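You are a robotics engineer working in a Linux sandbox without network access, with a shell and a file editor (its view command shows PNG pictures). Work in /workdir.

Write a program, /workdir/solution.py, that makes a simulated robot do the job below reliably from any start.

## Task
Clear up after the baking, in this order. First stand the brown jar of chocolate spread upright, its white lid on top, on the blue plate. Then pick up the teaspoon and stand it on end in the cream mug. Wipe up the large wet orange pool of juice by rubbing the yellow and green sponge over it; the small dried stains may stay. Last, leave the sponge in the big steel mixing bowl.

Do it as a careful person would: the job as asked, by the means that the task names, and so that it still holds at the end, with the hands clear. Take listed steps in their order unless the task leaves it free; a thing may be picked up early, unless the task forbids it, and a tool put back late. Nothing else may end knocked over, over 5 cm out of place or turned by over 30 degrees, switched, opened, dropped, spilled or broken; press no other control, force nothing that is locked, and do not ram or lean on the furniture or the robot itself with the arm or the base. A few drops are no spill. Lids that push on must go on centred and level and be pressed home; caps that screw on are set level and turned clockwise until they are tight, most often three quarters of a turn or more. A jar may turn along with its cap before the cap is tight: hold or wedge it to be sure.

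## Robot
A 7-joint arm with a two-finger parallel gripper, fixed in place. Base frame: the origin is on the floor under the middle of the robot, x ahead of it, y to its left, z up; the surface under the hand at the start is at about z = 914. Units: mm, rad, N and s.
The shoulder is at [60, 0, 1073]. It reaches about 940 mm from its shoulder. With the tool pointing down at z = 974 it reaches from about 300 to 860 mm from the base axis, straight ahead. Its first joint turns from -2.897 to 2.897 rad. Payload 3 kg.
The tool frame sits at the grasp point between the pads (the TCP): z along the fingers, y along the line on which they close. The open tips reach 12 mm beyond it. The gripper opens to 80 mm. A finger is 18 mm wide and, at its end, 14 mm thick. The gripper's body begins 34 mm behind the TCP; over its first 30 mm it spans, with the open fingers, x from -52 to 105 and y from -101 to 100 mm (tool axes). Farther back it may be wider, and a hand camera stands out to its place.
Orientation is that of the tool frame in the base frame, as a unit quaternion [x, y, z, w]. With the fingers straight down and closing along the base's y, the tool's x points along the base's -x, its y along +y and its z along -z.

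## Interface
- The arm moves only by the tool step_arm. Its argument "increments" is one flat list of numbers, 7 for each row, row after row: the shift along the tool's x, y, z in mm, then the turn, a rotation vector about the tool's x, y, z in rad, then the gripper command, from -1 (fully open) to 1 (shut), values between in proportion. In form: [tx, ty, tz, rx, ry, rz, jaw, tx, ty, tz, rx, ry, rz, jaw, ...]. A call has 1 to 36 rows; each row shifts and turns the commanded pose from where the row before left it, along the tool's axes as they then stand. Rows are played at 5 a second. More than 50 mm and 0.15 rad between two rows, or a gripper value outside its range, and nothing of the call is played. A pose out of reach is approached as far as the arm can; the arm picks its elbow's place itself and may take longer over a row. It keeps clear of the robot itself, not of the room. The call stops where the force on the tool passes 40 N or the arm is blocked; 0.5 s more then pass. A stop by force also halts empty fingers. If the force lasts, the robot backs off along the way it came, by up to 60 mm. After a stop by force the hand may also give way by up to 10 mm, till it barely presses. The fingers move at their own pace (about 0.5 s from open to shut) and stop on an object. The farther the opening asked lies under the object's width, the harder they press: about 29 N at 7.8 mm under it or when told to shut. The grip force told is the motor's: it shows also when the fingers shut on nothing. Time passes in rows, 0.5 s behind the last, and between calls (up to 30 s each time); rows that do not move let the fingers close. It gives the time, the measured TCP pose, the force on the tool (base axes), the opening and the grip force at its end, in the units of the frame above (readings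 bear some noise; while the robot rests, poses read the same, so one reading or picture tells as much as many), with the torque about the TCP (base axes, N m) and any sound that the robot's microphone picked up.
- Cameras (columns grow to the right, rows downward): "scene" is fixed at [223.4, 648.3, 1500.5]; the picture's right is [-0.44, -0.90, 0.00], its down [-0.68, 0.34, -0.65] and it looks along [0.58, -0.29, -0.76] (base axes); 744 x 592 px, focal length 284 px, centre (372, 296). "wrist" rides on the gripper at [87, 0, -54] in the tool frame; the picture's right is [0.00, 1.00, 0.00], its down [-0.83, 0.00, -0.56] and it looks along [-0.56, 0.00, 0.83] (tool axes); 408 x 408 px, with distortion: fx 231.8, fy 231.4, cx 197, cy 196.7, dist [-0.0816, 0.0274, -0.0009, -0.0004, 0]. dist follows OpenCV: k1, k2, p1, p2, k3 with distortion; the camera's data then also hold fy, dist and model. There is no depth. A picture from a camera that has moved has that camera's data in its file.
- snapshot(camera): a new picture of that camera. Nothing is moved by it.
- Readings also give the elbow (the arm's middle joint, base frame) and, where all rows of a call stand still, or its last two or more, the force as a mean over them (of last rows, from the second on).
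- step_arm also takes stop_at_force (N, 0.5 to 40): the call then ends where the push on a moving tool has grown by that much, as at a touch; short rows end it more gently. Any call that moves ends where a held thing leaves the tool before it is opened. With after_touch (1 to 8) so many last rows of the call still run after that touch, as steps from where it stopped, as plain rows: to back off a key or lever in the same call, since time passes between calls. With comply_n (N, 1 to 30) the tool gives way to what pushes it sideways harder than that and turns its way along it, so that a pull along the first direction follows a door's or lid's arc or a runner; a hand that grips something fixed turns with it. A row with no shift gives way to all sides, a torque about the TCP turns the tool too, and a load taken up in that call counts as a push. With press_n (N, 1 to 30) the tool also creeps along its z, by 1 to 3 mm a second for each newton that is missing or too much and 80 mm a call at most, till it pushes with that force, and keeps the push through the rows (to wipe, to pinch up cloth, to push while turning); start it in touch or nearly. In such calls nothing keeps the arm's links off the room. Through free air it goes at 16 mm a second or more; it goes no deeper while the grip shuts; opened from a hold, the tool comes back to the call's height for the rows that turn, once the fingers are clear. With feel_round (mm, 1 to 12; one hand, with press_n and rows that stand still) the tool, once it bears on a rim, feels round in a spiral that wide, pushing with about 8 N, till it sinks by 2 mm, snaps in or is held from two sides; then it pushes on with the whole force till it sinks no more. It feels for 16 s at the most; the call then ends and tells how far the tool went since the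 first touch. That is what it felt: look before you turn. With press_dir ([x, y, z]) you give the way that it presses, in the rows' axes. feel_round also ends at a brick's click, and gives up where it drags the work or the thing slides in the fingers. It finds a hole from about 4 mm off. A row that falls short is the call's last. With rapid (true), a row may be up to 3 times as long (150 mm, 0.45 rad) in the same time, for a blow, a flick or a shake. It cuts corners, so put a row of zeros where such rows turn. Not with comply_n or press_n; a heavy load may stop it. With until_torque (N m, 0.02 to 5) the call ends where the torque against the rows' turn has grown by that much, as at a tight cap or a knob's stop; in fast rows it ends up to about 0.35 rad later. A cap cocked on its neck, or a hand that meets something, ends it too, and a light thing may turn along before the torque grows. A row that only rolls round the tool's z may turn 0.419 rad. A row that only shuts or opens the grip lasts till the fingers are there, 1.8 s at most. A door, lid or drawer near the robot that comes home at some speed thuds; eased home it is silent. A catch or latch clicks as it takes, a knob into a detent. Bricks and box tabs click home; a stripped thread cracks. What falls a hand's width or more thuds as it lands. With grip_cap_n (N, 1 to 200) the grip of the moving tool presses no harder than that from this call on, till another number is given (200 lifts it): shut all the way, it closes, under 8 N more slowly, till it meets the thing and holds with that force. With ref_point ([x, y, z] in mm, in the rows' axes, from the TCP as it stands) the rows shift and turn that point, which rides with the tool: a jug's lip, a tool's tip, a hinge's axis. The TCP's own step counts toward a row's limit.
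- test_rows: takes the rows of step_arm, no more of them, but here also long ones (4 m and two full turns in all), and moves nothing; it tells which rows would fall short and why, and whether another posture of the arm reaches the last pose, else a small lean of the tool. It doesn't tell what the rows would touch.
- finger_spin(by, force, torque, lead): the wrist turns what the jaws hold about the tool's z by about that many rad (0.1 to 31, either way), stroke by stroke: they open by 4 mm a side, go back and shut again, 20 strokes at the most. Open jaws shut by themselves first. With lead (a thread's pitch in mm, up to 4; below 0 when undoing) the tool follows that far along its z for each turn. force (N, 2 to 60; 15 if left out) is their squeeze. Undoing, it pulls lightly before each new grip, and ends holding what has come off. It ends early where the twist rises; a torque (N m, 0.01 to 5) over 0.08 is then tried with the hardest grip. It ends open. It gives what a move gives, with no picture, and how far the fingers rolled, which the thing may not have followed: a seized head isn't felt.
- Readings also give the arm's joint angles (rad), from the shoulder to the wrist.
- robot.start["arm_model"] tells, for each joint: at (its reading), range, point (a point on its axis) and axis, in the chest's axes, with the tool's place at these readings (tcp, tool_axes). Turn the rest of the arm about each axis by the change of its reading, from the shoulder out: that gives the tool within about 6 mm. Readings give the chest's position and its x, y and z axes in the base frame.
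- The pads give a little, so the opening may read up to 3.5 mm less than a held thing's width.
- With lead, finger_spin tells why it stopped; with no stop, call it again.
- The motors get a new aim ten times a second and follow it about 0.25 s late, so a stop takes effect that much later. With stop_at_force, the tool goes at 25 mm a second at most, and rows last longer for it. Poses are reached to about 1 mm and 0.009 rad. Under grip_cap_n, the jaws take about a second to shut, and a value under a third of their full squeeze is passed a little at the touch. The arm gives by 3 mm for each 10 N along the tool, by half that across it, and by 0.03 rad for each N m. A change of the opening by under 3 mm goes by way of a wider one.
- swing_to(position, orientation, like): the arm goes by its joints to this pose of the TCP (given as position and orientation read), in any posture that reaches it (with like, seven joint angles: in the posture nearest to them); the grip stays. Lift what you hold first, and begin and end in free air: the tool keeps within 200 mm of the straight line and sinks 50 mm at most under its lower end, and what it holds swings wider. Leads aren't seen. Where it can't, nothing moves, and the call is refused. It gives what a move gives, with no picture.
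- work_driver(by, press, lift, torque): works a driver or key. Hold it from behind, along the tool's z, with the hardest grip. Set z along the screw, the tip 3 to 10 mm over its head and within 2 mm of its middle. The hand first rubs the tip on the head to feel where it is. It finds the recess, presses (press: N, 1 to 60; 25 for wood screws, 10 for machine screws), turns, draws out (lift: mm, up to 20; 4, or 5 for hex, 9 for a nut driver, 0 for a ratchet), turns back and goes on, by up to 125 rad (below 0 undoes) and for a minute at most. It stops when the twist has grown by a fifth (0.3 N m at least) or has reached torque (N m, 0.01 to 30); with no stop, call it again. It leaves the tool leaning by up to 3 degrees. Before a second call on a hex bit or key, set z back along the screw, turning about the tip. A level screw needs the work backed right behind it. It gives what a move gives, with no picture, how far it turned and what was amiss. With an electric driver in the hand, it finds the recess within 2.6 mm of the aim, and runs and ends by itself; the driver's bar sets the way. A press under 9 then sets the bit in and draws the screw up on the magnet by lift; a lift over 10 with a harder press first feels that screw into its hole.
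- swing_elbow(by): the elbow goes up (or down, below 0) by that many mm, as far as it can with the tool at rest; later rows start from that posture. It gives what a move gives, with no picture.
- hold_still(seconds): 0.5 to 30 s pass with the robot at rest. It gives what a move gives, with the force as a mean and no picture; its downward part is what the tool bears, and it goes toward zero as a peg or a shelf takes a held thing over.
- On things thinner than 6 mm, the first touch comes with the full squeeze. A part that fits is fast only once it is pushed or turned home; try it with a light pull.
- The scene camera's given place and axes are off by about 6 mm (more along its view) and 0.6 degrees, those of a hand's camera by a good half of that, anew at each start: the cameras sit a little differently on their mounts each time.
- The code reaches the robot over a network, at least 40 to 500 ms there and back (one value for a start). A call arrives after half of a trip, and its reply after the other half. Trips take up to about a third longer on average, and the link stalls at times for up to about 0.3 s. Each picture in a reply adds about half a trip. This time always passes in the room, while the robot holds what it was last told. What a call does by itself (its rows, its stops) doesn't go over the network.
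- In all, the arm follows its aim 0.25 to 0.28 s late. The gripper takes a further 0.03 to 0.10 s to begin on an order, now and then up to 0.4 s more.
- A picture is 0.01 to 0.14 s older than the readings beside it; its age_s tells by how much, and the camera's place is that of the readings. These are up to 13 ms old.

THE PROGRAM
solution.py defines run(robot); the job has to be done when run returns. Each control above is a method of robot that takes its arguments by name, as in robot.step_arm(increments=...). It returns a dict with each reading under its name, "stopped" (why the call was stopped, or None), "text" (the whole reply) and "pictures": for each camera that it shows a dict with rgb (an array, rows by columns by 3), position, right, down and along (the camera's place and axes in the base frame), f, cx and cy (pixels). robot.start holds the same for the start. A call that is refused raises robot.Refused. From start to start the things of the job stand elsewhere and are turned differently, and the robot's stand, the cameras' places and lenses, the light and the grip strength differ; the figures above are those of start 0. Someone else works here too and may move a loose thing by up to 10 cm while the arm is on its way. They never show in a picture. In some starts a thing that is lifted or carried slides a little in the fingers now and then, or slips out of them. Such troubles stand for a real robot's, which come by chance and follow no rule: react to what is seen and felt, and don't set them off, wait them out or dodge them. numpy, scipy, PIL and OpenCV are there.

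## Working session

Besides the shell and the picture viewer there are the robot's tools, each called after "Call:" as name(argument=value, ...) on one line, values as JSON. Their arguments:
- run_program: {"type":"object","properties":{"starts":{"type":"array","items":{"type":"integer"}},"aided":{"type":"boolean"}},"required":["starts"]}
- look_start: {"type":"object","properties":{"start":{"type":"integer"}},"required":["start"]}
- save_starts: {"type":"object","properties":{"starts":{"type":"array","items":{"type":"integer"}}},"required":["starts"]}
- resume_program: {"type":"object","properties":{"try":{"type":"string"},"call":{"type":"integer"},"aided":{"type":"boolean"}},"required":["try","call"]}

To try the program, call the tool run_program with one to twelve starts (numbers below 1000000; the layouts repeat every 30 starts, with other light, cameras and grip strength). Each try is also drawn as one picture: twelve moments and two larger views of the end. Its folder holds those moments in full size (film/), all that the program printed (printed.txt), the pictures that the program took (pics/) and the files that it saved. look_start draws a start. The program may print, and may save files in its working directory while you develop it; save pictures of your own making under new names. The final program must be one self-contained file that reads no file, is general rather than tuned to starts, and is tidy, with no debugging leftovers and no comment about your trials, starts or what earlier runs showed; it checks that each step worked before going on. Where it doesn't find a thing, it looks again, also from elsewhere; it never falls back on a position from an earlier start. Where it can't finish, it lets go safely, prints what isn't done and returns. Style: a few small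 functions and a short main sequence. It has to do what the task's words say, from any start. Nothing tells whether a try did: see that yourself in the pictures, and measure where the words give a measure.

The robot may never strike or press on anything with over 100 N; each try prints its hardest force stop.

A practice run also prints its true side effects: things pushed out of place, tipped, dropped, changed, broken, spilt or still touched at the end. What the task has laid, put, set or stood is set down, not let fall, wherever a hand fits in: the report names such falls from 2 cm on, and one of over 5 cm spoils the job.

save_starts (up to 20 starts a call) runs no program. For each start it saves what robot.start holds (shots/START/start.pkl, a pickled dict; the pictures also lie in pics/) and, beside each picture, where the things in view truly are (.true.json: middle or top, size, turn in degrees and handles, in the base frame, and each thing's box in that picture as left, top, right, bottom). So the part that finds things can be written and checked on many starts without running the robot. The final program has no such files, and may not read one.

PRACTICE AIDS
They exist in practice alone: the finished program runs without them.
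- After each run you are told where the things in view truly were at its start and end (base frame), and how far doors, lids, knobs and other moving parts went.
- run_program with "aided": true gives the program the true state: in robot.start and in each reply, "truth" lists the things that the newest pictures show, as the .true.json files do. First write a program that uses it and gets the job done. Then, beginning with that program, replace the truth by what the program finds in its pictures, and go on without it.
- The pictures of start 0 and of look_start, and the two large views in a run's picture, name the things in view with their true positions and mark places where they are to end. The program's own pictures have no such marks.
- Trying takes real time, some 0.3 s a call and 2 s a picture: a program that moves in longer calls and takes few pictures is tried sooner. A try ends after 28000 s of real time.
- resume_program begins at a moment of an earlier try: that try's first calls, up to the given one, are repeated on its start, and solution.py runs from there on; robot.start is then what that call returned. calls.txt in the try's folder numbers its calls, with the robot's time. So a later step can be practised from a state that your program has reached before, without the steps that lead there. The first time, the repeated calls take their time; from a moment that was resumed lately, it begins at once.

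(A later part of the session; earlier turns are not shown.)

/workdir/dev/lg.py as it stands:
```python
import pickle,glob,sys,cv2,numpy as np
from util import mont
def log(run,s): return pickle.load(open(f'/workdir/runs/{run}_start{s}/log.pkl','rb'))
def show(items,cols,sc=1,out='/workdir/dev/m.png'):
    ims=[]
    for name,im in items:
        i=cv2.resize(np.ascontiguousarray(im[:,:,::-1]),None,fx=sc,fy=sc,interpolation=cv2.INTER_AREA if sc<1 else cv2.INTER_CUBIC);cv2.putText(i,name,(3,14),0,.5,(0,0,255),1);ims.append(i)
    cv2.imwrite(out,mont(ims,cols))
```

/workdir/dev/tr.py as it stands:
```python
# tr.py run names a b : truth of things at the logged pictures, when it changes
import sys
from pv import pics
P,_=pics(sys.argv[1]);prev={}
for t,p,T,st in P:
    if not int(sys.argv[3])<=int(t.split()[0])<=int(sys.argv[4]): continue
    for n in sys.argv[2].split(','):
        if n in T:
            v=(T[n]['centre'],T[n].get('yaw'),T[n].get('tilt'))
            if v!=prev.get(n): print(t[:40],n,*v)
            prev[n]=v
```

```bash
cd /workdir && cat dev/p3_plan.py
```

```text
# ---------------------------------------------------------------- planning

# way leads down to the grip and leaves the hand so much room; tip and axis are the spoon's, in the tool's axes.
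Grip = namedtuple("Grip", "room way opening tip axis", defaults=(None, None))

SPONGE_BOX = np.array([[-45, -30, -10], [45, 30, 22]])    # about a tool that holds it by its middle


def hand_boxes(opening):
    """The hand as boxes (low corner, high corner) in the tool's axes."""
    gap = opening / 2
    return np.array([
        [[-10, gap, -8], [10, gap + 16, 12]], [[-10, -gap - 16, -8], [10, -gap, 12]],
        [[-11, gap, -34], [11, gap + 28, -8]], [[-11, -gap - 28, -34], [11, -gap, -8]],
        [[-22, -102, -60], [22, 102, -34]], [[-32, -104, -105], [32, 104, -60]],
        [[-53, -30, -105], [-30, 30, -55]], [[72, -18, -88], [112, 18, -48]],
        [[30, -10, -125], [95, 10, -72]], [[-55, -55, -290], [55, 55, -105]]], float)




def corners_of(box):
    return np.array(list(product(*box.T)))


def box_gaps(pose, boxes, points):
    """The distance of each point from boxes that ride with the tool."""
    local = ((points - pose[:3]) @ axes(pose))[:, None]
    return np.linalg.norm(np.maximum(np.maximum(boxes[:, 0] - local, local - boxes[:, 1]), 0), axis=2).min(axis=1)


def sponge_gaps(sponge, points):
    """The distance of each point from the sponge, as it lies at a place (x, y, yaw)."""
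    return box_gaps(pose_at(sponge, COUNTER + 22, sponge[2]), SPONGE_BOX[None], points)


def forearm(pose):
    """Roughly where the elbow and the wrist are, with the elbow up; None if the arm can't take the pose."""
    along = axes(pose)[:, 2]
    flange = pose[:3] - 207 * along
    across = heading(bearing(flange) + np.pi / 2)
    side = np.cross(across, along)
    wrist = flange + 88 * side / np.linalg.norm(side)
    span = np.linalg.norm(wrist - SHOULDER)
    if not 250 < span < 712:
        return None
    out = (wrist - SHOULDER) / span
    ahead = (span ** 2 + 327 ** 2 - 393 ** 2) / (2 * span)
    elbow = SHOULDER + ahead * out + np.sqrt(327 ** 2 - ahead ** 2) * np.cross(out, across)
    bend = np.arctan2(np.cross(wrist - elbow, along) @ across, (wrist - elbow) @ along) - 0.21
    return (elbow, wrist) if bend > -0.48 else None


def room(poses, opening, points):
    """How much room the hand and the forearm have at these poses; below zero if one is out of reach."""
    least = 100.0
    for pose in poses:
        joints = forearm(pose)
        if joints is None:
            return -50.0
        elbow, wrist = joints
        bone = elbow - wrist
        share = np.clip((points - wrist) @ bone / (bone @ bone), 0, 1)
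        beside = np.linalg.norm(points - wrist - share[:, None] * bone, axis=1).min() - 70
        near = points[np.linalg.norm(points - pose[:3] + 120 * axes(pose)[:, 2], axis=1) < 220]
        least = box_gaps(pose, hand_boxes(opening), near).min(initial=min(least, beside))
    return least


def wall(centre, radius, top, foot_radius=None):
    """Points on the side of a round thing that stands on the counter."""
    points = []
    for z in np.arange(top, COUNTER, -10.0):
        share = np.sqrt((z - COUNTER) / (top - COUNTER))
        r = radius if foot_radius is None else foot_radius + (radius - foot_radius) * share
        points += [[*(centre[:2] + r * heading(a)[:2]), z] for a in np.arange(0, 2 * np.pi, 9 / r)]
    return np.array(points)


def way_down(pose, opening, points):
    """The roomiest way down to the pose, as (room, poses from the top)."""
    low = [shifted(pose, 25 * UP), pose]
    gap, ways = room(low, opening, points), []
    for drift in [np.zeros(3)] + [50 * heading(a) for a in np.arange(6) * np.pi / 3]:
        high = [shifted(pose, 110 * UP + drift), shifted(pose, 80 * UP + drift), shifted(pose, 50 * UP + drift / 2)]
        between = [(a + b) / 2 for a, b in zip(high, high[1:] + low)]
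        ways.append((min(gap, room(high + between, opening, points)), high + low))
        if gap <= 0 or ways[-1][0] >= min(gap, ENOUGH_ROOM):
            break
    return max(ways, key=lambda way: way[0])


def spoon_grip(spoon, back, lean, points, flip=0.0, skew=0.0):
    """A grip this far behind the spoon's middle; with a skew the closing fingers turn the spoon into line."""
    point = np.r_[spoon[:2], COUNTER + 7] - back * heading(spoon[2])
    tips = 12 * np.cos(lean) + 9 * abs(np.sin(lean))
    pose = pose_at(point, COUNTER + tips + 1, spoon[2] + skew + flip, lean)
    axis = axes(pose).T @ heading(spoon[2] + skew)
    tip = axes(pose).T @ (point - pose[:3]) + (SPOON_LENGTH / 2 + back) * axis
    opening = SPOON_OPENING + 30 * skew ** 2
    return Grip(*way_down(pose, opening, points), opening, tip, axis)


def spoon_stands(mug, tip, axis, points):
    """Ways to stand the held spoon in the mug, as (merit, poses from over the mug into it), the best first."""
    stands = []
    for turn, slope, rise in product((0, 0.3, -0.3, 0.6, -0.6), (0.0, 0.15, 0.3), (0, 10)):
        outward = bearing(mug) + turn
        pose = pose_at(mug, 0, outward + np.pi, slope - np.arctan2(axis[0], axis[2]))
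        foot = np.r_[mug[:2], MUG_FLOOR + rise] - 40 * slope * heading(outward)
        pose[:3] = foot - axes(pose) @ tip
        over = shifted(pose, np.r_[mug[:2], MUG_RIM + 25] - foot)
        gap = room([pose, (pose + over) / 2, over], 30, points)
        stands.append((min(gap, ENOUGH_ROOM) - 0.5 * rise - 8 * slope - 3 * abs(turn), [over, pose]))
    return sorted(stands, key=lambda stand: -stand[0])


def best_first(rated):
    return [plan for _, plan in sorted(rated, key=lambda pair: -pair[0])]


def grips_to_stand(spoon, mug, points):
    """Slanted grips on the handle from which the spoon can be stood in the mug, the best first."""
    rated = []
    for lean, back in product((0.7, 0.55, 0.4), (34.0, 42.0)):
        grip = spoon_grip(spoon, back, lean, points)
        if grip.room >= ENOUGH_ROOM:
            merit = spoon_stands(mug, grip.tip, grip.axis, points)[0][0] - wrist_strain(grip.way[-1])
            if merit > 2:
                rated.append((merit + 0.3 * min(grip.room, 30) - 5 * abs(lean - 0.55) - 0.15 * back, grip))
    return best_first(rated)


def grips_to_shift(spoon, points):
    """Any grips that get the spoon out of a tight place, the best first."""
    rated = []
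    for askew in (0.0, 0.35, 0.7, 1.0):
        for back, lean, flip, skew in product((28, 45, 15, 0, 56), (0, 0.3, -0.3), (0, np.pi), {askew, -askew}):
            grip = spoon_grip(spoon, back, lean, points, flip, skew)
            strain = 10 * abs(lean) + 12 * askew + 0.2 * abs(back - 32) + wrist_strain(grip.way[-1])
            if grip.room > 0 and back + 18 * askew < 64:
                rated.append((1.5 * min(grip.room, ENOUGH_ROOM + 3) - strain, grip))
        if any(grip.room > ENOUGH_ROOM for _, grip in rated):
            break
    return best_first(rated)


def wrist_strain(pose):
    """A cost that grows as the last joint nears its stops."""
    return 25 * max(0.0, abs(twist_of(pose) - 0.8) - 2.2) ** 2


def way_to_lay_spoon(grip, spots, mug, points):
    """A way down that lays the held spoon on one of the spots so that it can be gripped at a slant."""
    flip = 0.0 if grip.axis[0] > 0 else np.pi
    spots = [spot for spot in spots if np.linalg.norm(points[:, :2] - spot[:2], axis=1).min() > 80]
    for spot, twist in product(spots[:30], (0.8, 0.0, 1.6, -0.8, 2.4, -1.6)):
        spoon = np.r_[spot[:2], bearing(spot) + np.pi + twist]
        pose = pose_at(spot, 0, spoon[2] + flip, grip.way[-1][4])
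        pose[:3] = spot + 7 * UP + SPOON_LENGTH / 2 * heading(spoon[2]) - axes(pose) @ grip.tip
        gap, way = way_down(pose, SPOON_OPENING, points)
        if gap > ENOUGH_ROOM and wrist_strain(pose) < 2 and grips_to_stand(spoon, mug, points):
            return way
    raise Trouble("there is no free place on the counter")


def sponge_grips(sponge, points):
    """Grips across the sponge, the best first."""
    rated = []
    for flip, along, opening in product((0, np.pi), (0, 12, -12), (80, 74)):
        pose = pose_at(np.r_[sponge[:2], 0] + along * heading(sponge[2]), COUNTER + 22, sponge[2] + flip)
        grip = Grip(*way_down(pose, opening, points), opening)
        if grip.room > 0:
            rated.append((min(grip.room, 18) - 0.3 * abs(along) + 0.3 * opening - wrist_strain(pose), grip))
    return best_first(rated)


def sponge_shift(sponge, pool, points):
    """The shift, roughly towards the pool, that brings the sponge past the points to where it can be gripped."""
    def merit(shift):
        gap = min(sponge_gaps(sponge + share * shift, points).min() for share in np.linspace(0.2, 1, 5))
        grip_room = max((grip.room for grip in sponge_grips(sponge + shift, points)), default=0)
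        return 2 * min(gap, 15) + min(grip_room, 25) - 0.04 * np.linalg.norm(shift)
    towards = np.arctan2(*(pool - sponge)[1::-1])
    shifts = [length * heading(towards + turn) for length in (45, 80, 120) for turn in np.linspace(-1.5, 1.5, 11)]
    return max(shifts, key=merit)


def roomiest_yaw(spots, z, points):
    """The yaw that leaves the hand most room while it passes over the spots at this height."""
    def merit(twist):
        yaw = bearing(spots.mean(axis=0)) + np.pi + twist
        poses = [pose_at(spot, z + rise, yaw) for spot in spots for rise in (0, 35, 70)]
        return min(room(poses, 36, points), 30) - 2 * abs(twist - 0.5), yaw
    return max(map(merit, np.arange(-1.25, 3.1, 0.25)))[1]


def overlook(point, aside=0.0):
    """A pose from which the hand's camera looks down on the point."""
    reach, outward = apart(point, SHOULDER), bearing(point)
    far = ramp(reach, 560, 830)
    spot = SHOULDER + (np.clip(reach, 350, 560) + 100 * far) * heading(outward) + aside * heading(outward + np.pi / 2)
    return ducked(pose_at(spot, COUNTER + 300, None, -0.4 * far))


def jar_pose(point, z):
    """A pose whose fingers point outward, so that the arm reaches far with the jar upright."""
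    return pose_at(point, z, bearing(point), 0.45)


def wiping_lanes(spots, crosswise):
    """The turning points of a zigzag over the spots."""
    centre = spots.mean(axis=0)
    angle = np.radians(cv2.minAreaRect(spots[:, :2].astype(np.float32))[2]) + crosswise * np.pi / 2
    along, across = heading(angle), heading(angle + np.pi / 2)
    ends, sides = (spots - centre) @ along, (spots - centre) @ across
    lanes = np.linspace(0.75 * sides.min(), 0.75 * sides.max(), int(np.ptp(sides) / 40) + 2)
    return np.array([centre + lane * across + 0.9 * end * along
                     for k, lane in enumerate(lanes) for end in (ends.min(), ends.max())[::(-1) ** k]])
```

```bash
cd /workdir && cat dev/p4_job.py; cat dev/harness.py; cat dev/build.sh; cat dev/ed1.py
```

```text
# ---------------------------------------------------------------- the job

SWEEP = ((380, 325, -0.22), (520, 315, -0.18), (450, 355, 0), (520, 315, 0.18), (380, 325, 0.22))  # reach, rise, turn
SEEN_FROM_AFAR = ("jar", "bowl", "plate", "sponge")


class Kitchen:
    """The arm, its cameras and what they have shown so far."""

    def __init__(self, robot):
        self.robot, self.arm = robot, Arm(robot)
        self.mount = np.zeros(6)
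        self.places, self.clutter, self.free_spots, self.pool = {}, None, [], None
        self.way_back, self.failed_grips, self.spoon_at_mug = None, [], False
        self.sides = cycle((0, 100, -100, 40, 140, -60))

    def look(self):
        """A view from the hand; what the fingers or a sponge between them hide is masked."""
        (position, frame), width = self.arm.measured(), self.arm.state["width"]
        boxes = [*hand_boxes(width)[:5], *([SPONGE_BOX * 1.35] if self.arm.holds() and 15 < width < 60 else [])]
        in_front = [corners_of(box) @ frame.T + position for box in boxes]
        return View(self.robot.snapshot(camera="wrist")["pictures"]["wrist"], self.mount, in_front)

    def sweep(self, outward):
        """Five views of the counter in one direction from the shoulder, and the middle of what they show."""
        views = []
        for reach, rise, turn in SWEEP:
            self.arm.travel(pose_at(SHOULDER + reach * heading(outward + turn), COUNTER + rise, None, -0.1))
            views.append(self.look())
        return views, SHOULDER + 640 * heading(outward)

    def see(self, thing, views, near, half=140):
        """The thing's place if the views show it near the point, else None."""
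        place, score = locate(views, thing, near, half)
        if score < thing.least:
            return None
        self.places[thing.name] = place
        return place

    def guesses(self, thing):
        """Where the thing may be: where it was, then where the scene camera and sweeps of the hand show it."""
        if thing.name in self.places:
            yield self.places[thing.name]
        tried, outward = [], bearing(self.places.get(thing.name, self.arm.pose))
        for turn, from_afar in product((0, -0.6, 0.6, -1.2, 1.2), (True, False)):
            if not from_afar:
                views, centre = self.sweep(np.clip(outward + turn, -1.4, 1.7))
                place, score = locate(views, thing, centre, 400, tried)
            elif thing.name in SEEN_FROM_AFAR:
                view = View(self.robot.snapshot(camera="scene")["pictures"]["scene"])
                place, score = locate([view], thing, SHOULDER + [300, 0, 0], 800, tried)
            else:
                continue
            if score > 0.85 * thing.least:
                tried.append(place)
                yield place

    def find(self, thing, aside=0.0):
        """Look down on the thing; gives its place and that view."""
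        for guess in self.guesses(thing):
            for _ in range(2):
                self.arm.travel(overlook(guess, aside))
                view = self.look()
                place = self.see(thing, [view], guess)
                if place is None:
                    break
                if apart(place, guess) < 60:
                    return place, view
                guess = place
        raise Trouble(f"the {thing.name} is nowhere to be seen")

    def survey(self):
        """Look over the work place, for the things and for the clutter between them."""
        sponge = self.find(SPONGE)[0]
        views, centre = self.sweep(bearing(0.75 * sponge + 0.25 * self.places.get("bowl", sponge)))
        for thing in (SPOON, MUG, POOL):
            self.see(thing._replace(least=0.85 * thing.least), views, centre, 400)
        for thing in (MUG, POOL, BOWL):
            if thing.name not in self.places or thing is MUG:
                self.find(thing)
        points = standing_points(views, centre)
        known = sponge_gaps(sponge, points) < np.where(points[:, 2] > SPONGE.z + 4, 12, 34)
        for name, radius in (("mug", MUG_RADIUS + 24), ("bowl", BOWL_RADIUS + 24)):
            known |= np.linalg.norm(points[:, :2] - self.places[name][:2], axis=1) < radius
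        self.clutter, self.free_spots = points[~known], free_spots(views, centre)

    def obstacles(self, for_spoon):
        """Points on all that the hand must keep clear of, in its work with the spoon or else with the sponge."""
        places = self.places
        points = [self.clutter, wall(places["bowl"], BOWL_RADIUS + 1, BOWL_RIM, 55),
                  wall(places["plate"], PLATE_RADIUS, PLATE_RIM), wall(places["jar"], LID_RADIUS + 5, JAR.z + 2),
                  wall(places["mug"], MUG_RADIUS, MUG_RIM)]
        if for_spoon:
            points += [wall(end, 35, SPONGE.z) for end in placed([[-17, 0, 0], [17, 0, 0]], places["sponge"])]
        else:
            points.append(wall(places["mug"], MUG_RADIUS + 18, MUG_RIM + 45, 0))
        return np.vstack(points)

    def reach_for(self, thing, grips):
        """Come down to just over the thing by the best grip that has not failed before, and give that grip.

        The hand looks twice on its way whether the thing still lies there.
        """
        arm, place = self.arm, self.places[thing.name]
        if not grips:
            raise Trouble(f"there is no room to grip the {thing.name}")
        grip = min(grips, key=lambda grip: sum(alike(grip.way[-1], pose) for pose in self.failed_grips))
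        self.failed_grips.append(grip.way[-1])
        arm.grip(grip.opening)
        arm.travel(grip.way[0])
        seen, score = locate([self.look()], thing, place, 60)
        if score < 0.75 * thing.least or apart(seen, place) > 15 or abs(np.sin(seen[2] - place[2])) > 0.15:
            raise Trouble(f"the {thing.name} is not where it was")
        way = [shifted(pose, (seen - place) * [1, 1, 0]) for pose in grip.way]
        self.way_back = way[::-1]
        if any(arm.feel(pose, 6) for pose in way[1:-1]):
            raise Trouble(f"the hand met something over the {thing.name}")
        if match([self.look()], thing, seen, 8, seen[2] + np.array([-0.05, 0, 0.05]), 1.5)[1] < 0.45 * thing.least:
            raise Trouble(f"the {thing.name} is no longer under the hand")
        return grip._replace(way=way)

    def lift(self):
        """Lift what has just been gripped."""
        self.failed_grips = self.failed_grips[:-1]
        self.back_out()

    def back_out(self):
        """Leave a low place by the way that led there."""
        self.arm.move(*[pose for pose in self.way_back if pose[2] > self.arm.pose[2] + 5] or [self.arm.pose], step=25)

    def let_go(self):
        """Put what the hand holds back where it was taken, and get the hand clear."""
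        arm = self.arm
        if arm.holds():
            if apart(arm.pose, self.way_back[0]) > 10 or arm.pose[2] > self.way_back[-1][2]:
                arm.travel(self.way_back[-1])
            any(arm.feel(pose, 4) for pose in self.way_back[::-1] if pose[2] < arm.pose[2])
            arm.release(max(SPOON_OPENING, 4 * arm.state["width"]))
        else:
            arm.release(max(30, arm.state["width"]))
        if self.way_back and apart(arm.pose, self.way_back[0]) < 60:
            self.back_out()


def grip_jar(kitchen):
    """Take the jar by its lid. The looks from three sides also show how the hand's camera sits."""
    arm, views = kitchen.arm, []
    arm.grip(80)
    place, view = kitchen.find(JAR)
    kitchen.see(BOWL, [view], place)
    for rise, twist in ((170, 0.0), (120, 1.5), (80, np.pi)):
        arm.move(pose_at(place, JAR.z + rise, bearing(place) + np.pi + twist))
        views.append(kitchen.look())
    lid, mount, agreed = fit_lid(views, np.r_[place[:2], JAR.z], kitchen.mount, 1.0)
    if agreed > 0.6:
        kitchen.mount = mount
        arm.move(jar_pose(lid, lid[2] + 45))
        lid, _, agreed = fit_lid([kitchen.look()], lid, mount, 0.01)
    if agreed <= 0.6:
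        raise Trouble("the jar's lid did not show clearly")
    kitchen.way_back = [jar_pose(lid, z) for z in (lid[2] - JAR_GRIP, lid[2] + 30, TRAVEL_Z + 3)]
    arm.move(jar_pose(lid, lid[2] + 24))
    if arm.feel(kitchen.way_back[0], 8):
        raise Trouble("a finger met the jar's lid")
    if not 66 < arm.grip(0) < 78:
        raise Trouble("the fingers did not get the jar's lid")
    kitchen.back_out()


def carry_jar(kitchen, plate, standing):
    """Bring the jar to just over the middle of the plate, following the plate if it has been moved."""
    arm = kitchen.arm
    for _ in range(4):
        arm.move(*arc(arm.pose, jar_pose(plate, arm.pose[2]), 30), jar_pose(plate, standing + 60), step=30)
        seen = kitchen.see(PLATE, [kitchen.look()], plate)
        if seen is not None and apart(seen, plate) < 20:
            arm.move(jar_pose(seen, standing + 25), step=20)
            seen = kitchen.see(PLATE, [kitchen.look()], plate)
            if seen is not None and apart(seen, arm.pose) < 12:
                return
        arm.move(jar_pose(arm.pose, TRAVEL_Z + 3))
        if seen is None:
            break
        plate = seen
    raise Trouble("the plate is not seen under the jar")


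def stand_jar_on_plate(kitchen):
    arm, standing = kitchen.arm, PLATE_FLOOR + JAR_HEIGHT - JAR_GRIP
    plate = kitchen.find(PLATE)[0]
    grip_jar(kitchen)
    carry_jar(kitchen, plate, standing)
    spot = arm.pose
    if not arm.feel(jar_pose(spot, standing - 10), 4, 3) or not arm.holds():
        raise Trouble("the jar did not touch down on the plate")
    arm.grip(80)
    arm.move(shifted(arm.pose, 50 * UP), shifted(arm.pose, 140 * UP - 50 * heading(bearing(spot))))
    views = [kitchen.look()]
    jar, plate = (kitchen.see(thing, views, spot) for thing in (JAR, PLATE))
    if jar is None or plate is None or apart(jar, plate) > 25:
        raise Trouble("the jar is not seen in the middle of the plate")


def held_spoon(arm, views, tip, axis):
    """The spoon's tip and axis in the tool's axes, as the views show them."""
    sides = (0,) if arm.state["width"] > 4.2 else (1, -1)
    tip, axis, score = max((fit_held_spoon(views, *arm.measured(), tip, axis, side) for side in sides),
                           key=lambda fit: fit[2])
    if score < 0.38:
        raise Trouble("the spoon does not lie well in the fingers")
    return tip, axis


def grip_spoon(kitchen):
    """Pick the spoon up; gives the grip, and whether it can stand the spoon in the mug."""
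    arm = kitchen.arm
    spoon, view = kitchen.find(SPOON)
    kitchen.spoon_at_mug = False
    kitchen.see(SPONGE, [view], kitchen.places["sponge"])
    points = kitchen.obstacles(True)
    direct = grips_to_stand(spoon, kitchen.places["mug"], points)
    grip = kitchen.reach_for(SPOON, direct or grips_to_shift(spoon, points))
    if not arm.touch_down(grip.way[-1]):
        raise Trouble("the fingertips did not touch down beside the spoon")
    for opening in np.arange(grip.opening - 10, 10, -10):
        arm.grip(opening)
    if not 1 < arm.grip(0) < 11:
        arm.release(grip.opening)
        raise Trouble("the fingers did not get the spoon's handle")
    kitchen.lift()
    return grip, bool(direct)


def shift_spoon(kitchen, grip):
    """Lay the spoon down where there is room for a better grip."""
    arm = kitchen.arm
    way = way_to_lay_spoon(grip, kitchen.free_spots, kitchen.places["mug"], kitchen.obstacles(True))
    arm.travel(way[0])
    kitchen.way_back = way[::-1]
    kitchen.places["spoon"] = way[-1][:3] + axes(way[-1]) @ (grip.tip - grip.axis * SPOON_LENGTH / 2)
    if any(arm.feel(pose, 6) for pose in way[1:-1]):
        raise Trouble("the hand met something on its way down with the spoon")
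    arm.touch_down(way[-1])
    arm.release(SPOON_OPENING)
    kitchen.back_out()


def lower_spoon(kitchen, tip, axis):
    """Lower the spoon's tip to the floor of the mug; False if the mug or the spoon was not where expected."""
    arm = kitchen.arm
    mug, view = kitchen.find(MUG, 100)
    tip, axis = held_spoon(arm, [view], tip, axis)
    kitchen.spoon_at_mug = True
    for _ in range(3):
        merit, (over, pose) = spoon_stands(mug, tip, axis, kitchen.obstacles(True))[0]
        if merit < -8:
            raise Trouble("there is no room to stand the spoon in the mug")
        arm.move(shifted(over, 30 * UP - 30 * heading(bearing(mug))))
        views = [kitchen.look()]
        arm.move(over)
        planned, (tip, axis) = tip, held_spoon(arm, views + [kitchen.look()], tip, axis)
        if np.linalg.norm(tip - planned) < 8:
            break
    if not arm.feel((over + pose) / 2, 2.5):
        seen = match([kitchen.look()], MUG, mug, 12, [0.0], 1.5)[1] > 0.55 * MUG.least
        if seen and arm.feel(shifted(pose, -20 * UP), 2.5, 3) and arm.holds() and arm.pose[2] < pose[2] + 18:
            return True
    arm.move(over, step=20)
    return False


def spoon_in_mug(kitchen):
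    """Whether the spoon was last had at the mug, and two looks from different sides show its handle there."""
    if not kitchen.spoon_at_mug:
        return False
    views = [kitchen.find(MUG, next(kitchen.sides))[1] for _ in range(2)]
    return handle_score(views, kitchen.places["mug"]) > 0.3


def stand_spoon_in_mug(kitchen):
    arm = kitchen.arm
    if kitchen.clutter is None:
        kitchen.survey()
    elif spoon_in_mug(kitchen):
        return
    grip, direct = grip_spoon(kitchen)
    if not direct:
        shift_spoon(kitchen, grip)
        grip, direct = grip_spoon(kitchen)
    if not direct or not any(lower_spoon(kitchen, grip.tip, grip.axis) for _ in range(3)):
        raise Trouble("the spoon did not go into the mug")
    arm.grip(30)
    arm.move(shifted(arm.pose, -70 * axes(arm.pose)[:, 2]), step=15)
    arm.move(shifted(arm.pose, 60 * UP))
    if not spoon_in_mug(kitchen):
        raise Trouble("the spoon's handle is not seen over the mug")


def rub(arm, lanes, z, points):
    """Come down on the first point of the lanes, to a touch at about this height, and press along them."""
    start = pose_at(lanes[0], z + 70, roomiest_yaw(lanes, z, points))
    arm.travel(start)
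    if arm.feel(shifted(start, -55 * UP), 5) or not arm.feel(shifted(start, -88 * UP), 4, 3):
        raise Trouble("the touch did not come at the sponge's height")
    corners = [np.r_[lane[:2], arm.pose[2:]] for lane in lanes]
    rubbed = arm.follow([pose for a, b in zip(corners, corners[1:]) for pose in line(a, b, 15)], press_n=6)
    arm.move(shifted(arm.pose, 60 * UP), step=20)
    if not rubbed:
        raise Trouble("the rubbing was broken off")


def hold_sponge(kitchen):
    """Pick the sponge up; from a tight place the fingertips first draw it out by its back."""
    arm = kitchen.arm
    if arm.holds():
        return
    for _ in range(3):
        sponge, points = kitchen.find(SPONGE)[0], kitchen.obstacles(False)
        grips = sponge_grips(sponge, points)
        if grips and grips[0].room >= ENOUGH_ROOM:
            break
        arm.grip(16)
        kitchen.places["sponge"] = sponge + sponge_shift(sponge, kitchen.places["pool"], points)
        rub(arm, np.linspace(sponge, kitchen.places["sponge"], 4), SPONGE.z + 10, points)
    grip = kitchen.reach_for(SPONGE, grips)
    arm.feel(grip.way[-1], 5)
    arm.grip(0, grip_cap_n=11)
    kitchen.lift()
    if not arm.holds():
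        raise Trouble("the fingers did not get the sponge")


def wipe_pool(kitchen):
    arm = kitchen.arm
    if kitchen.pool is None:
        place, view = kitchen.find(POOL)
        spots = wet_spots(view, place)
        if len(spots) < 500:
            raise Trouble("the pool's outline did not show clearly")
        kitchen.pool = spots
    hold_sponge(kitchen)
    for crosswise in (False, True):
        rub(arm, wiping_lanes(kitchen.pool, crosswise), COUNTER + 20, kitchen.obstacles(False))
    centre = kitchen.pool.mean(axis=0)
    arm.travel(overlook(centre + 50 * heading(bearing(centre))))
    grid = patch(centre, 100, COUNTER, 2.0)
    around = cKDTree(kitchen.pool).query(grid)[0] < 15
    if 4 * np.sum(around & (from_above([kitchen.look()], orange, grid)[0] > 0.5)) > 60:
        raise Trouble("some juice is left")


def leave_sponge_in_bowl(kitchen):
    arm = kitchen.arm
    hold_sponge(kitchen)
    bowl = kitchen.find(BOWL)[0]
    arm.move(pose_at(bowl, BOWL_RIM + 110))
    if match([kitchen.look()], BOWL, bowl, 12, [0.0], 2.0)[1] < 0.8 * BOWL.least:
        raise Trouble("the bowl is not where it was")
    arm.move(pose_at(bowl, BOWL_RIM + 20))
    if not arm.feel(pose_at(bowl, BOWL_FLOOR + 12), 4, 4) or arm.pose[2] > BOWL_FLOOR + 45:
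        arm.move(pose_at(bowl, BOWL_RIM + 60))
        raise Trouble("the sponge did not touch down on the bowl's floor")
    arm.grip(80)
    arm.move(pose_at(bowl, BOWL_RIM + 20), overlook(bowl), step=25)
    if kitchen.see(SPONGE._replace(z=BOWL_FLOOR + SPONGE_HEIGHT, least=0.35), [kitchen.look()], bowl, 60) is None:
        raise Trouble("the sponge is not seen in the bowl")


def persist(kitchen, step, tries=12):
    """Try the step till it works; after each failed try the hand lets go and gets clear."""
    for _ in range(tries):
        try:
            step(kitchen)
            return True
        except (Trouble, kitchen.robot.Refused) as trouble:
            print(f"{step.__name__}: {trouble}")
        with suppress(Trouble, kitchen.robot.Refused):
            kitchen.let_go()
    return False


def run(robot):
    kitchen = Kitchen(robot)
    steps = [stand_jar_on_plate, stand_spoon_in_mug, wipe_pool, leave_sponge_in_bowl]
    while steps and persist(kitchen, steps[0]):
        steps.pop(0)
    print("Not done: " + ", ".join(step.__name__.replace("_", " ") for step in steps) if steps else "All done.")


# ---- development harness (not part of the final program)
import pickle,sys,traceback
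np.set_printoptions(suppress=True,precision=2)
_job=run;_F=None
def note(*a): print('   #',*a,file=_F,flush=True)
def _who(n):
    fr=sys._getframe(n);who=[]
    while fr and len(who)<6 and fr.f_code.co_name not in('persist','run','<module>'):
        if fr.f_code.co_name not in('call','follow','<genexpr>','wrapped'): who.append(fr.f_code.co_name)
        fr=fr.f_back
    return who
class Spy:
    def __init__(s,robot): s.r=robot;s.start=robot.start;s.Refused=robot.Refused;s.n=0;s.T={};s.pics=[];s.state=robot.start;s.upd(robot.start)
    def upd(s,r):
        for x in r.get('truth',[]):
            if x['name']=='side plate' and 'side plate' in s.T and apart(x['centre'],s.T['side plate']['centre'])>150: continue
            s.T[x['name']]=x
    def __getattr__(s,name):
        def call(**k):
            s.n+=1;who=_who(1)
            try: r=getattr(s.r,name)(**k)
            except Exception as e: print(s.n,name,'REFUSED',e,'@',*who,file=_F,flush=True);raise
            s.upd(r)
            if 'position' in r:
                s.state={a:b for a,b in r.items() if a not in('truth','pictures')}
                extra=[l[:110] for l in r['text'].split('\n') if l.split(':')[0] not in('time','position','orientation','ft_force','mean force','wrist_torque','width','grasp_force','joint angles','elbow','chest position','chest axes',"joints allow a turn about the tool's z of")]
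                extra=[l for l in extra if not l.startswith('stops so far')];extra=['TOUCH' if 'as much as was asked' in l else l for l in extra]
                print(s.n,name[:5],r['time'],[round(x) for x in r['position']],'F',r['ft_force'],'w',r['width'],r['grasp_force'],'q',[round(x,1) for x in r['joint angles']],*extra,'@',*who,file=_F,flush=True)
            else:
                print(s.n,name,k.get('camera',''),r['text'][:90] if name=='test_rows' else '','@',*who,file=_F,flush=True)
                for c,p in r['pictures'].items(): s.pics.append((f'{s.n} '+' '.join(who),p,dict(s.T),s.state))
            return r
        return call
def _wrap(name,show):
    f=globals()[name]
    def wrapped(*a,**k):
        r=f(*a,**k);t=show(a,r)
        if t: note(name,t)
        return r
    globals()[name]=wrapped
def _err(n,p):
    t=_K[-1].robot.T.get({'jar':'lid','bowl':'steel mixing bowl','plate':'side plate','spoon':'teaspoon'}.get(n,n))
    if not t: return ''
    c=np.array(t['centre'])
    if n=='mug': d=(np.array(t['handles'][0])-c)*[1,1,0];c=c-19*d/np.linalg.norm(d)
    return f'err {apart(c,p):.0f}'
_wrap('locate',lambda a,r:f'{a[1].name} n={len(a[0])} {r[0]} score {r[1]:.2f} {_err(a[1].name,r[0])}')
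_wrap('match',lambda a,r:None if 'locate' in _who(3)[:1] else f'{a[1].name} off {r[0][:2]-a[2][:2]} score {r[1]:.2f}')
_wrap('fit_lid',lambda a,r:f'{r[0]} {r[1][:3]} agreed {r[2]:.2f}')
_wrap('fit_held_spoon',lambda a,r:f'side {a[5]} tip {r[0]} was {a[3]} true {_tip(a[1],a[2])} score {r[2]:.2f}')
def _tip(p,R):
    t=_K[-1].robot.T.get('teaspoon')
    if t: c=np.array(t['centre']);d=c-t['handles'][0];return R.T@(c+70*d/np.linalg.norm(d)-p)
_wrap('handle_score',lambda a,r:f'score {r:.2f}')
_wrap('grips_to_stand',lambda a,r:None if 'way_to_lay_spoon' in _who(3)[:1] else f'{len(r)} {(r[0].way[-1],int(r[0].room),r[0].opening) if r else ""}')
_wrap('grips_to_shift',lambda a,r:f'{len(r)} {(r[0].way[-1],int(r[0].room),r[0].opening) if r else ""}')
_wrap('sponge_grips',lambda a,r:None if 'merit' in _who(3)[:1] else f'{len(r)} {(r[0].way[-1],int(r[0].room)) if r else ""}')
_wrap('spoon_stands',lambda a,r:None if 'grips_to_stand' in _who(3)[:1] else f'merit {r[0][0]:.1f} {r[0][1][1]}')
_wrap('way_to_lay_spoon',lambda a,r:f'{r[-1]}')
_wrap('sponge_shift',lambda a,r:f'{r}')
_wrap('wet_spots',lambda a,r:f'area {4*len(r)}')
_K=[]
_init=Kitchen.__init__
def _kinit(s,r): _init(s,r);_K.append(s)
Kitchen.__init__=_kinit
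_tinit=Trouble.__init__
def _ti(s,*a): _tinit(s,*a);note('TROUBLE',*a)
Trouble.__init__=_ti
def run(robot):
    global _F
    _F=open('spy.txt','w');robot=Spy(robot)
    try: _job(robot)
    except Exception: print(traceback.format_exc()[-700:])
    finally:
        k=_K[-1];print('t',robot.state['time'],'calls',robot.n)
        pickle.dump(dict(pics=[(t,{**p,'rgb':cv2.imencode('.png',p['rgb'])[1]},T,s) for t,p,T,s in robot.pics],mount=k.mount,places=k.places,clutter=k.clutter,pool=k.pool),open('log.pkl','wb'))
#!/bin/sh
# build.sh [dev] : solution.py from the parts; with "dev" the logging harness is appended
cd /workdir/dev
cat p1_arm.py p2_see.py p3_plan.py p4_job.py > ../solution.py
[ "$1" = dev ] && cat harness.py >> ../solution.py
cd .. && python3 -c "import solution" && wc -l solution.py
import re
def sub(f,a,b,n=1):
    s=open(f).read();assert s.count(a)>=1,(f,a);assert n!=1 or s.count(a)==1,(f,a,s.count(a));open(f,'w').write(s.replace(a,b))
def func(f,name,new,indent=''):
    s=open(f).read()
    m=re.search(r'^%sdef %s\(.*?(?=^\n*(?:%s)(?:def |class |# ---|[A-Z_]+ = )|\Z)'%(indent,name,(indent+'|') if indent else ''),s,re.S|re.M);assert m,name
    old=m.group(0);tail=old[len(old.rstrip('\n')):]
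    open(f,'w').write(s[:m.start()]+(new.strip('\n')+tail if new else '')+s[m.end():])
```

```bash
cd /workdir && cat dev/spy.sh; ls runs | tail -30; grep -n "TROUBLE" runs/014_start132/spy.txt | head -20; echo; grep -n "TROUBLE" runs/014_start136/spy.txt | head; echo; grep -n "TROUBLE" runs/014_start139/spy.txt | head; cat dev/pv.py
```

```text
#!/bin/sh
# spy.sh run from to : compact log
sed 's/ q \[[^]]*\]//; s/ stand_[a-z_]*$//; s/ F \[[^]]*\]//; s/; the commanded pose is now the measured one//' /workdir/runs/$1/spy.txt | grep -v ' snapshot ' | awk -v a=${2:-0} -v b=${3:-9999} '{ if ($1+0>0) n=$1+0; if (n>=a && n<=b) print }' | cut -c1-170
011_start115
011_start116
011_start117
011_start118
011_start39
012_start113
013_start113
013_start119
013_start120
013_start121
013_start122
013_start123
013_start124
013_start125
013_start126
013_start127
013_start128
013_start129
014_start129
014_start130
014_start131
014_start132
014_start133
014_start134
014_start135
014_start136
014_start137
014_start138
014_start139
014_start140
121:   # TROUBLE the arm stopped in a swing (the held thing left the tool; the commanded pose is now the measured one)
195:   # TROUBLE the arm stopped on its way (stopped in row 14: the held thing left the tool; the commanded pose is now the measured one)
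261:   # TROUBLE the spoon is nowhere to be seen
329:   # TROUBLE the spoon is nowhere to be seen
397:   # TROUBLE the spoon is nowhere to be seen
465:   # TROUBLE the spoon is nowhere to be seen
533:   # TROUBLE the spoon is nowhere to be seen
601:   # TROUBLE the spoon is nowhere to be seen
669:   # TROUBLE the spoon is nowhere to be seen
737:   # TROUBLE the spoon is nowhere to be seen
805:   # TROUBLE the spoon is nowhere to be seen
873:   # TROUBLE the spoon is nowhere to be seen

122:   # TROUBLE the arm stopped on its way (stopped in row 23: the held thing left the tool; the commanded pose is now the measured one)
203:   # TROUBLE the arm stopped on its way (stopped in row 1: the held thing left the tool; the commanded pose is now the measured one)
256:   # TROUBLE the spoon's handle is not seen over the mug

81:   # TROUBLE the spoon is no longer under the hand
147:   # TROUBLE the arm stopped on its way (stopped in row 12: the held thing left the tool; the commanded pose is now the measured one)
246:   # TROUBLE the spoon's handle is not seen over the mug
# pv.py run calls cols scale -> m.png of the logged pictures whose call numbers are given (a-b or a,b,c)
import sys,pickle,cv2
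from lg import show
def pics(run):
    L=pickle.load(open(f'/workdir/runs/{run}/log.pkl','rb'))
    return [(t,{**p,'rgb':cv2.imdecode(p['rgb'],1)},T,s) for t,p,T,s in L['pics']],L
if __name__=='__main__':
    P,_=pics(sys.argv[1]);sel=set()
    for part in sys.argv[2].split(','):
        a,*b=part.split('-');sel|=set(range(int(a),int((b or [a])[0])+1))
    show([(t[:26],p['rgb'] if p['rgb'].shape[0]==408 else cv2.resize(p['rgb'][:,76:668],(408,408))) for t,p,T,s in P if int(t.split()[0]) in sel],int(sys.argv[3]),float(sys.argv[4]))
```

```bash
cd /workdir && sh dev/spy.sh 014_start132 60 175 | cut -c1-150; cd dev; python3 tr.py 014_start132 "teaspoon" 0 400
```

```text
60 step_ 87.5 [310, 352, 1222] w 6.4 38.2 @ move travel shift_spoon
61 swing 89.8 [293, 361, 1224] w 6.4 38.1 @ swing travel shift_spoon
62 step_ 93.2 [428, 572, 1038] w 6.4 37.7 @ move travel shift_spoon
63 step_ 95.1 [429, 571, 1007] w 6.4 38.1 @ feel shift_spoon
64 step_ 97.0 [428, 571, 977] w 6.4 37.9 @ feel shift_spoon
65 step_ 98.7 [429, 571, 952] w 6.4 37.8 @ feel shift_spoon
66 step_ 100.4 [429, 571, 931] w 6.4 37.9 @ feel touch_down shift_spoon
67 step_ 102.1 [428, 570, 926] w 6.4 37.8 TOUCH @ feel touch_down shift_spoon
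68 step_ 102.9 [429, 570, 928] w 6.4 38.4 @ move release shift_spoon
69 step_ 104.4 [428, 570, 928] w 35.6 0.0 @ grip release shift_spoon
70 step_ 106.2 [427, 570, 1037] w 35.6 0.1 @ move back_out shift_spoon
71 step_ 109.5 [292, 363, 1224] w 35.6 0.0 @ move travel find grip_spoon
72 swing 112.4 [308, 352, 1224] w 35.6 0.1 @ swing travel find grip_spoon
73 step_ 114.3 [408, 494, 1215] w 35.6 0.0 @ move travel find grip_spoon
   # locate spoon n=1 [454.39 552.75   5.73] score 0.75 err 3
   # locate sponge n=1 [252.   520.5    1.83] score 0.58 err 4
   # grips_to_stand 6 (array([418.65, 574.82, 929.93,   5.73,   0.55]), 30, 36.0)
75 step_ 117.1 [408, 494, 1214] w 35.6 0.1 @ grip reach_for grip_spoon
76 step_ 119.1 [308, 350, 1224] w 35.6 0.1 @ move travel reach_for grip_spoon
77 swing 122.1 [288, 365, 1224] w 35.6 0.1 @ swing travel reach_for grip_spoon
78 step_ 125.5 [420, 574, 1040] w 35.6 0.1 @ move travel reach_for grip_spoon
   # locate spoon n=1 [454.39 555.25   5.7 ] score 0.67 err 3
80 step_ 128.1 [418, 577, 1010] w 35.6 0.0 @ feel reach_for grip_spoon
81 step_ 130.0 [419, 577, 979] w 35.6 0.0 @ feel reach_for grip_spoon
82 step_ 131.6 [419, 577, 954] w 35.6 0.0 @ feel reach_for grip_spoon
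   # match spoon off [4.5 3. ] score 0.44
84 step_ 133.6 [419, 578, 934] w 35.6 0.1 @ feel touch_down grip_spoon
85 step_ 135.4 [419, 576, 929] w 35.6 0.0 TOUCH @ feel touch_down grip_spoon
86 step_ 136.9 [419, 576, 929] w 25.8 0.0 @ grip grip_spoon
87 step_ 138.4 [419, 577, 929] w 15.7 0.1 @ grip grip_spoon
88 step_ 139.8 [419, 577, 929] w 7.4 38.4 @ grip grip_spoon
89 step_ 141.9 [418, 577, 1040] w 7.4 37.6 @ move back_out lift grip_spoon
90 step_ 145.4 [288, 366, 1222] w 7.4 38.0 @ move travel find lower_spoon
91 swing 148.7 [294, 361, 1224] w 0.0 29.4 heard: thud stopped: the held thing left the tool @ swing travel find lower_spoon
   # TROUBLE the arm stopped in a swing (the held thing left the tool)
92 step_ 150.1 [294, 361, 1224] w 30.4 0.1 @ grip release let_go
93 step_ 152.0 [413, 492, 1216] w 30.4 0.0 @ move travel find grip_spoon
   # locate spoon n=1 [312.89 502.75   1.97] score 0.34 err 75
95 step_ 154.9 [341, 254, 1238] w 30.4 0.0 @ move travel sweep guesses find grip_spoon
97 step_ 156.9 [433, 362, 1229] w 30.4 0.0 @ move travel sweep guesses find grip_spoon
99 step_ 158.5 [321, 367, 1267] w 30.4 0.1 @ move travel sweep guesses find grip_spoon
101 step_ 160.3 [282, 470, 1230] w 30.4 0.0 @ move travel sweep guesses find grip_spoon
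103 step_ 162.1 [209, 349, 1239] w 30.4 0.1 @ move travel sweep guesses find grip_spoon
   # locate spoon n=5 [314.22 428.48   4.34] score 0.63 err 1
105 step_ 165.7 [313, 428, 1214] w 30.4 0.1 @ move travel find grip_spoon
   # locate spoon n=1 [314.22 429.48   4.37] score 0.67 err 2
   # locate sponge n=1 [252.  516.5   1.8] score 0.93 err 1
   # grips_to_stand 0 
   # grips_to_shift 14 (array([314.22, 429.48, 927.  ,   4.37,   0.  ]), 13, 36.0)
107 step_ 168.0 [314, 428, 1214] w 35.7 0.0 @ grip reach_for grip_spoon
108 step_ 170.3 [314, 429, 1039] w 35.7 0.1 @ move travel reach_for grip_spoon
   # locate spoon n=1 [314.22 428.48   4.36] score 0.64 err 1
110 step_ 172.8 [315, 429, 1007] w 35.7 0.2 @ feel reach_for grip_spoon
111 step_ 174.7 [315, 429, 977] w 35.7 0.2 @ feel reach_for grip_spoon
112 step_ 176.4 [314, 428, 952] w 35.7 0.0 @ feel reach_for grip_spoon
   # match spoon off [0.  1.5] score 0.51
114 step_ 178.3 [313, 430, 931] w 35.7 0.2 @ feel touch_down grip_spoon
115 step_ 180.1 [314, 428, 926] w 35.7 0.0 TOUCH @ feel touch_down grip_spoon
116 step_ 181.4 [314, 427, 926] w 26.0 0.0 @ grip grip_spoon
117 step_ 182.6 [314, 428, 927] w 16.0 0.2 @ grip grip_spoon
118 step_ 183.9 [314, 428, 926] w 4.7 38.0 @ grip grip_spoon
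119 step_ 185.9 [314, 430, 1037] w 4.7 38.1 @ move back_out lift grip_spoon
   # way_to_lay_spoon [451.89 555.25 927.     5.7    0.  ]
120 step_ 188.7 [280, 369, 1223] w 4.7 38.2 @ move travel shift_spoon
121 swing 191.4 [308, 351, 1225] w 4.7 38.2 @ swing travel shift_spoon
122 step_ 194.7 [451, 555, 1035] w 1.7 38.3 @ move travel shift_spoon
123 step_ 196.6 [451, 555, 1008] w 1.7 38.0 @ feel shift_spoon
124 step_ 198.4 [452, 555, 978] w 1.7 38.3 @ feel shift_spoon
125 step_ 200.1 [452, 555, 952] w 1.7 37.8 @ feel shift_spoon
126 step_ 201.8 [453, 556, 932] w 1.7 38.1 @ feel touch_down shift_spoon
127 step_ 203.5 [452, 555, 927] w 2.0 37.8 TOUCH @ feel touch_down shift_spoon
128 step_ 204.4 [452, 555, 930] w 2.0 38.3 @ move release shift_spoon
129 step_ 205.7 [452, 555, 930] w 35.7 0.1 @ grip release shift_spoon
130 step_ 207.6 [451, 556, 1037] w 35.7 0.1 @ move back_out shift_spoon
131 step_ 210.8 [308, 350, 1224] w 35.7 0.0 @ move travel find grip_spoon
132 swing 213.8 [308, 351, 1224] w 35.7 0.0 @ swing travel find grip_spoon
133 step_ 215.7 [408, 494, 1215] w 35.7 0.1 @ move travel find grip_spoon
   # locate spoon n=1 [444.39 543.75   5.47] score 0.53 err 2
   # locate sponge n=1 [252.   520.5    1.83] score 0.59 err 4
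   # grips_to_stand 6 (array([415.53, 574.26, 929.93,   5.47,   0.55]), 25, 36.0)
135 step_ 218.5 [408, 494, 1214] w 35.7 0.1 @ grip reach_for grip_spoon
136 step_ 220.6 [310, 350, 1224] w 35.7 0.0 @ move travel reach_for grip_spoon
137 swing 223.2 [286, 366, 1224] w 35.7 0.1 @ swing travel reach_for grip_spoon
138 step_ 226.6 [416, 574, 1040] w 35.7 0.1 @ move travel reach_for grip_spoon
   # locate spoon n=1 [445.89 547.25   5.43] score 0.73 err 2
140 step_ 229.2 [417, 578, 1009] w 35.7 0.1 @ feel reach_for grip_spoon
141 step_ 231.1 [417, 578, 980] w 35.7 0.0 @ feel reach_for grip_spoon
142 step_ 232.8 [417, 577, 955] w 35.7 0.1 @ feel reach_for grip_spoon
   # match spoon off [-6. -6.] score 0.45
144 step_ 234.7 [418, 578, 934] w 35.7 0.1 @ feel touch_down grip_spoon
145 step_ 236.5 [417, 578, 929] w 35.7 0.0 TOUCH @ feel touch_down grip_spoon
146 step_ 237.8 [417, 578, 929] w 25.9 0.1 @ grip grip_spoon
147 step_ 239.2 [417, 578, 929] w 15.7 0.0 @ grip grip_spoon
148 step_ 240.7 [417, 578, 929] w 7.0 37.1 @ grip grip_spoon
149 step_ 242.8 [415, 578, 1040] w 7.0 37.6 @ move back_out lift grip_spoon
150 step_ 246.3 [303, 394, 1203] w 0.0 29.3 heard: thud stopped in row 14: the held thing left the tool @ move travel find lower_spoon
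   # TROUBLE the arm stopped on its way (stopped in row 14: the held thing left the tool)
151 step_ 247.6 [304, 395, 1200] w 30.2 0.0 @ grip release let_go
152 step_ 249.0 [285, 366, 1224] w 30.2 0.1 @ move travel find grip_spoon
153 swing 251.7 [308, 351, 1224] w 30.2 0.0 @ swing travel find grip_spoon
154 step_ 253.5 [405, 490, 1213] w 30.2 0.0 @ move travel find grip_spoon
   # locate spoon n=1 [306.89 536.75   4.8 ] score 0.35 err 249
156 step_ 256.4 [342, 256, 1238] w 30.2 0.0 @ move travel sweep guesses find grip_spoon
158 step_ 258.3 [431, 364, 1230] w 30.2 0.0 @ move travel sweep guesses find grip_spoon
160 step_ 260.0 [319, 365, 1268] w 30.2 0.0 @ move travel sweep guesses find grip_spoon
162 step_ 261.7 [281, 473, 1230] w 30.2 0.0 @ move travel sweep guesses find grip_spoon
164 step_ 263.6 [205, 350, 1239] w 30.2 0.0 @ move travel sweep guesses find grip_spoon
   # locate spoon n=5 [295.44 524.1    5.03] score 0.39 err 232
166 step_ 268.6 [437, 51, 1238] w 30.2 0.1 @ move travel sweep guesses find grip_spoon
168 step_ 270.6 [573, 90, 1230] w 30.2 0.0 @ move travel sweep guesses find grip_spoon
170 step_ 272.2 [482, 156, 1270] w 30.2 0.1 @ move travel sweep guesses find grip_spoon
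172 step_ 273.9 [506, 265, 1229] w 30.2 0.0 @ move travel sweep guesses find grip_spoon
174 step_ 275.9 [378, 207, 1238] w 30.2 0.0 @ move travel sweep guesses find grip_spoon
   # locate spoon n=5 [549.    20.22   3.73] score 0.33 err 468
1 guesses find stand_jar_on_plate teaspoon [359.0, 398.0, 921.0] -99.0 0
74 look find grip_spoon stand_spoon_in_m teaspoon [452.0, 554.0, 921.0] -34.0 0
94 look find grip_spoon stand_spoon_in_m teaspoon [313.0, 428.0, 921.0] -112.0 13
134 look find grip_spoon stand_spoon_in_ teaspoon [444.0, 546.0, 921.0] -50.0 13
155 look find grip_spoon stand_spoon_in_ teaspoon [188.0, 318.0, 922.0] -130.0 176
```

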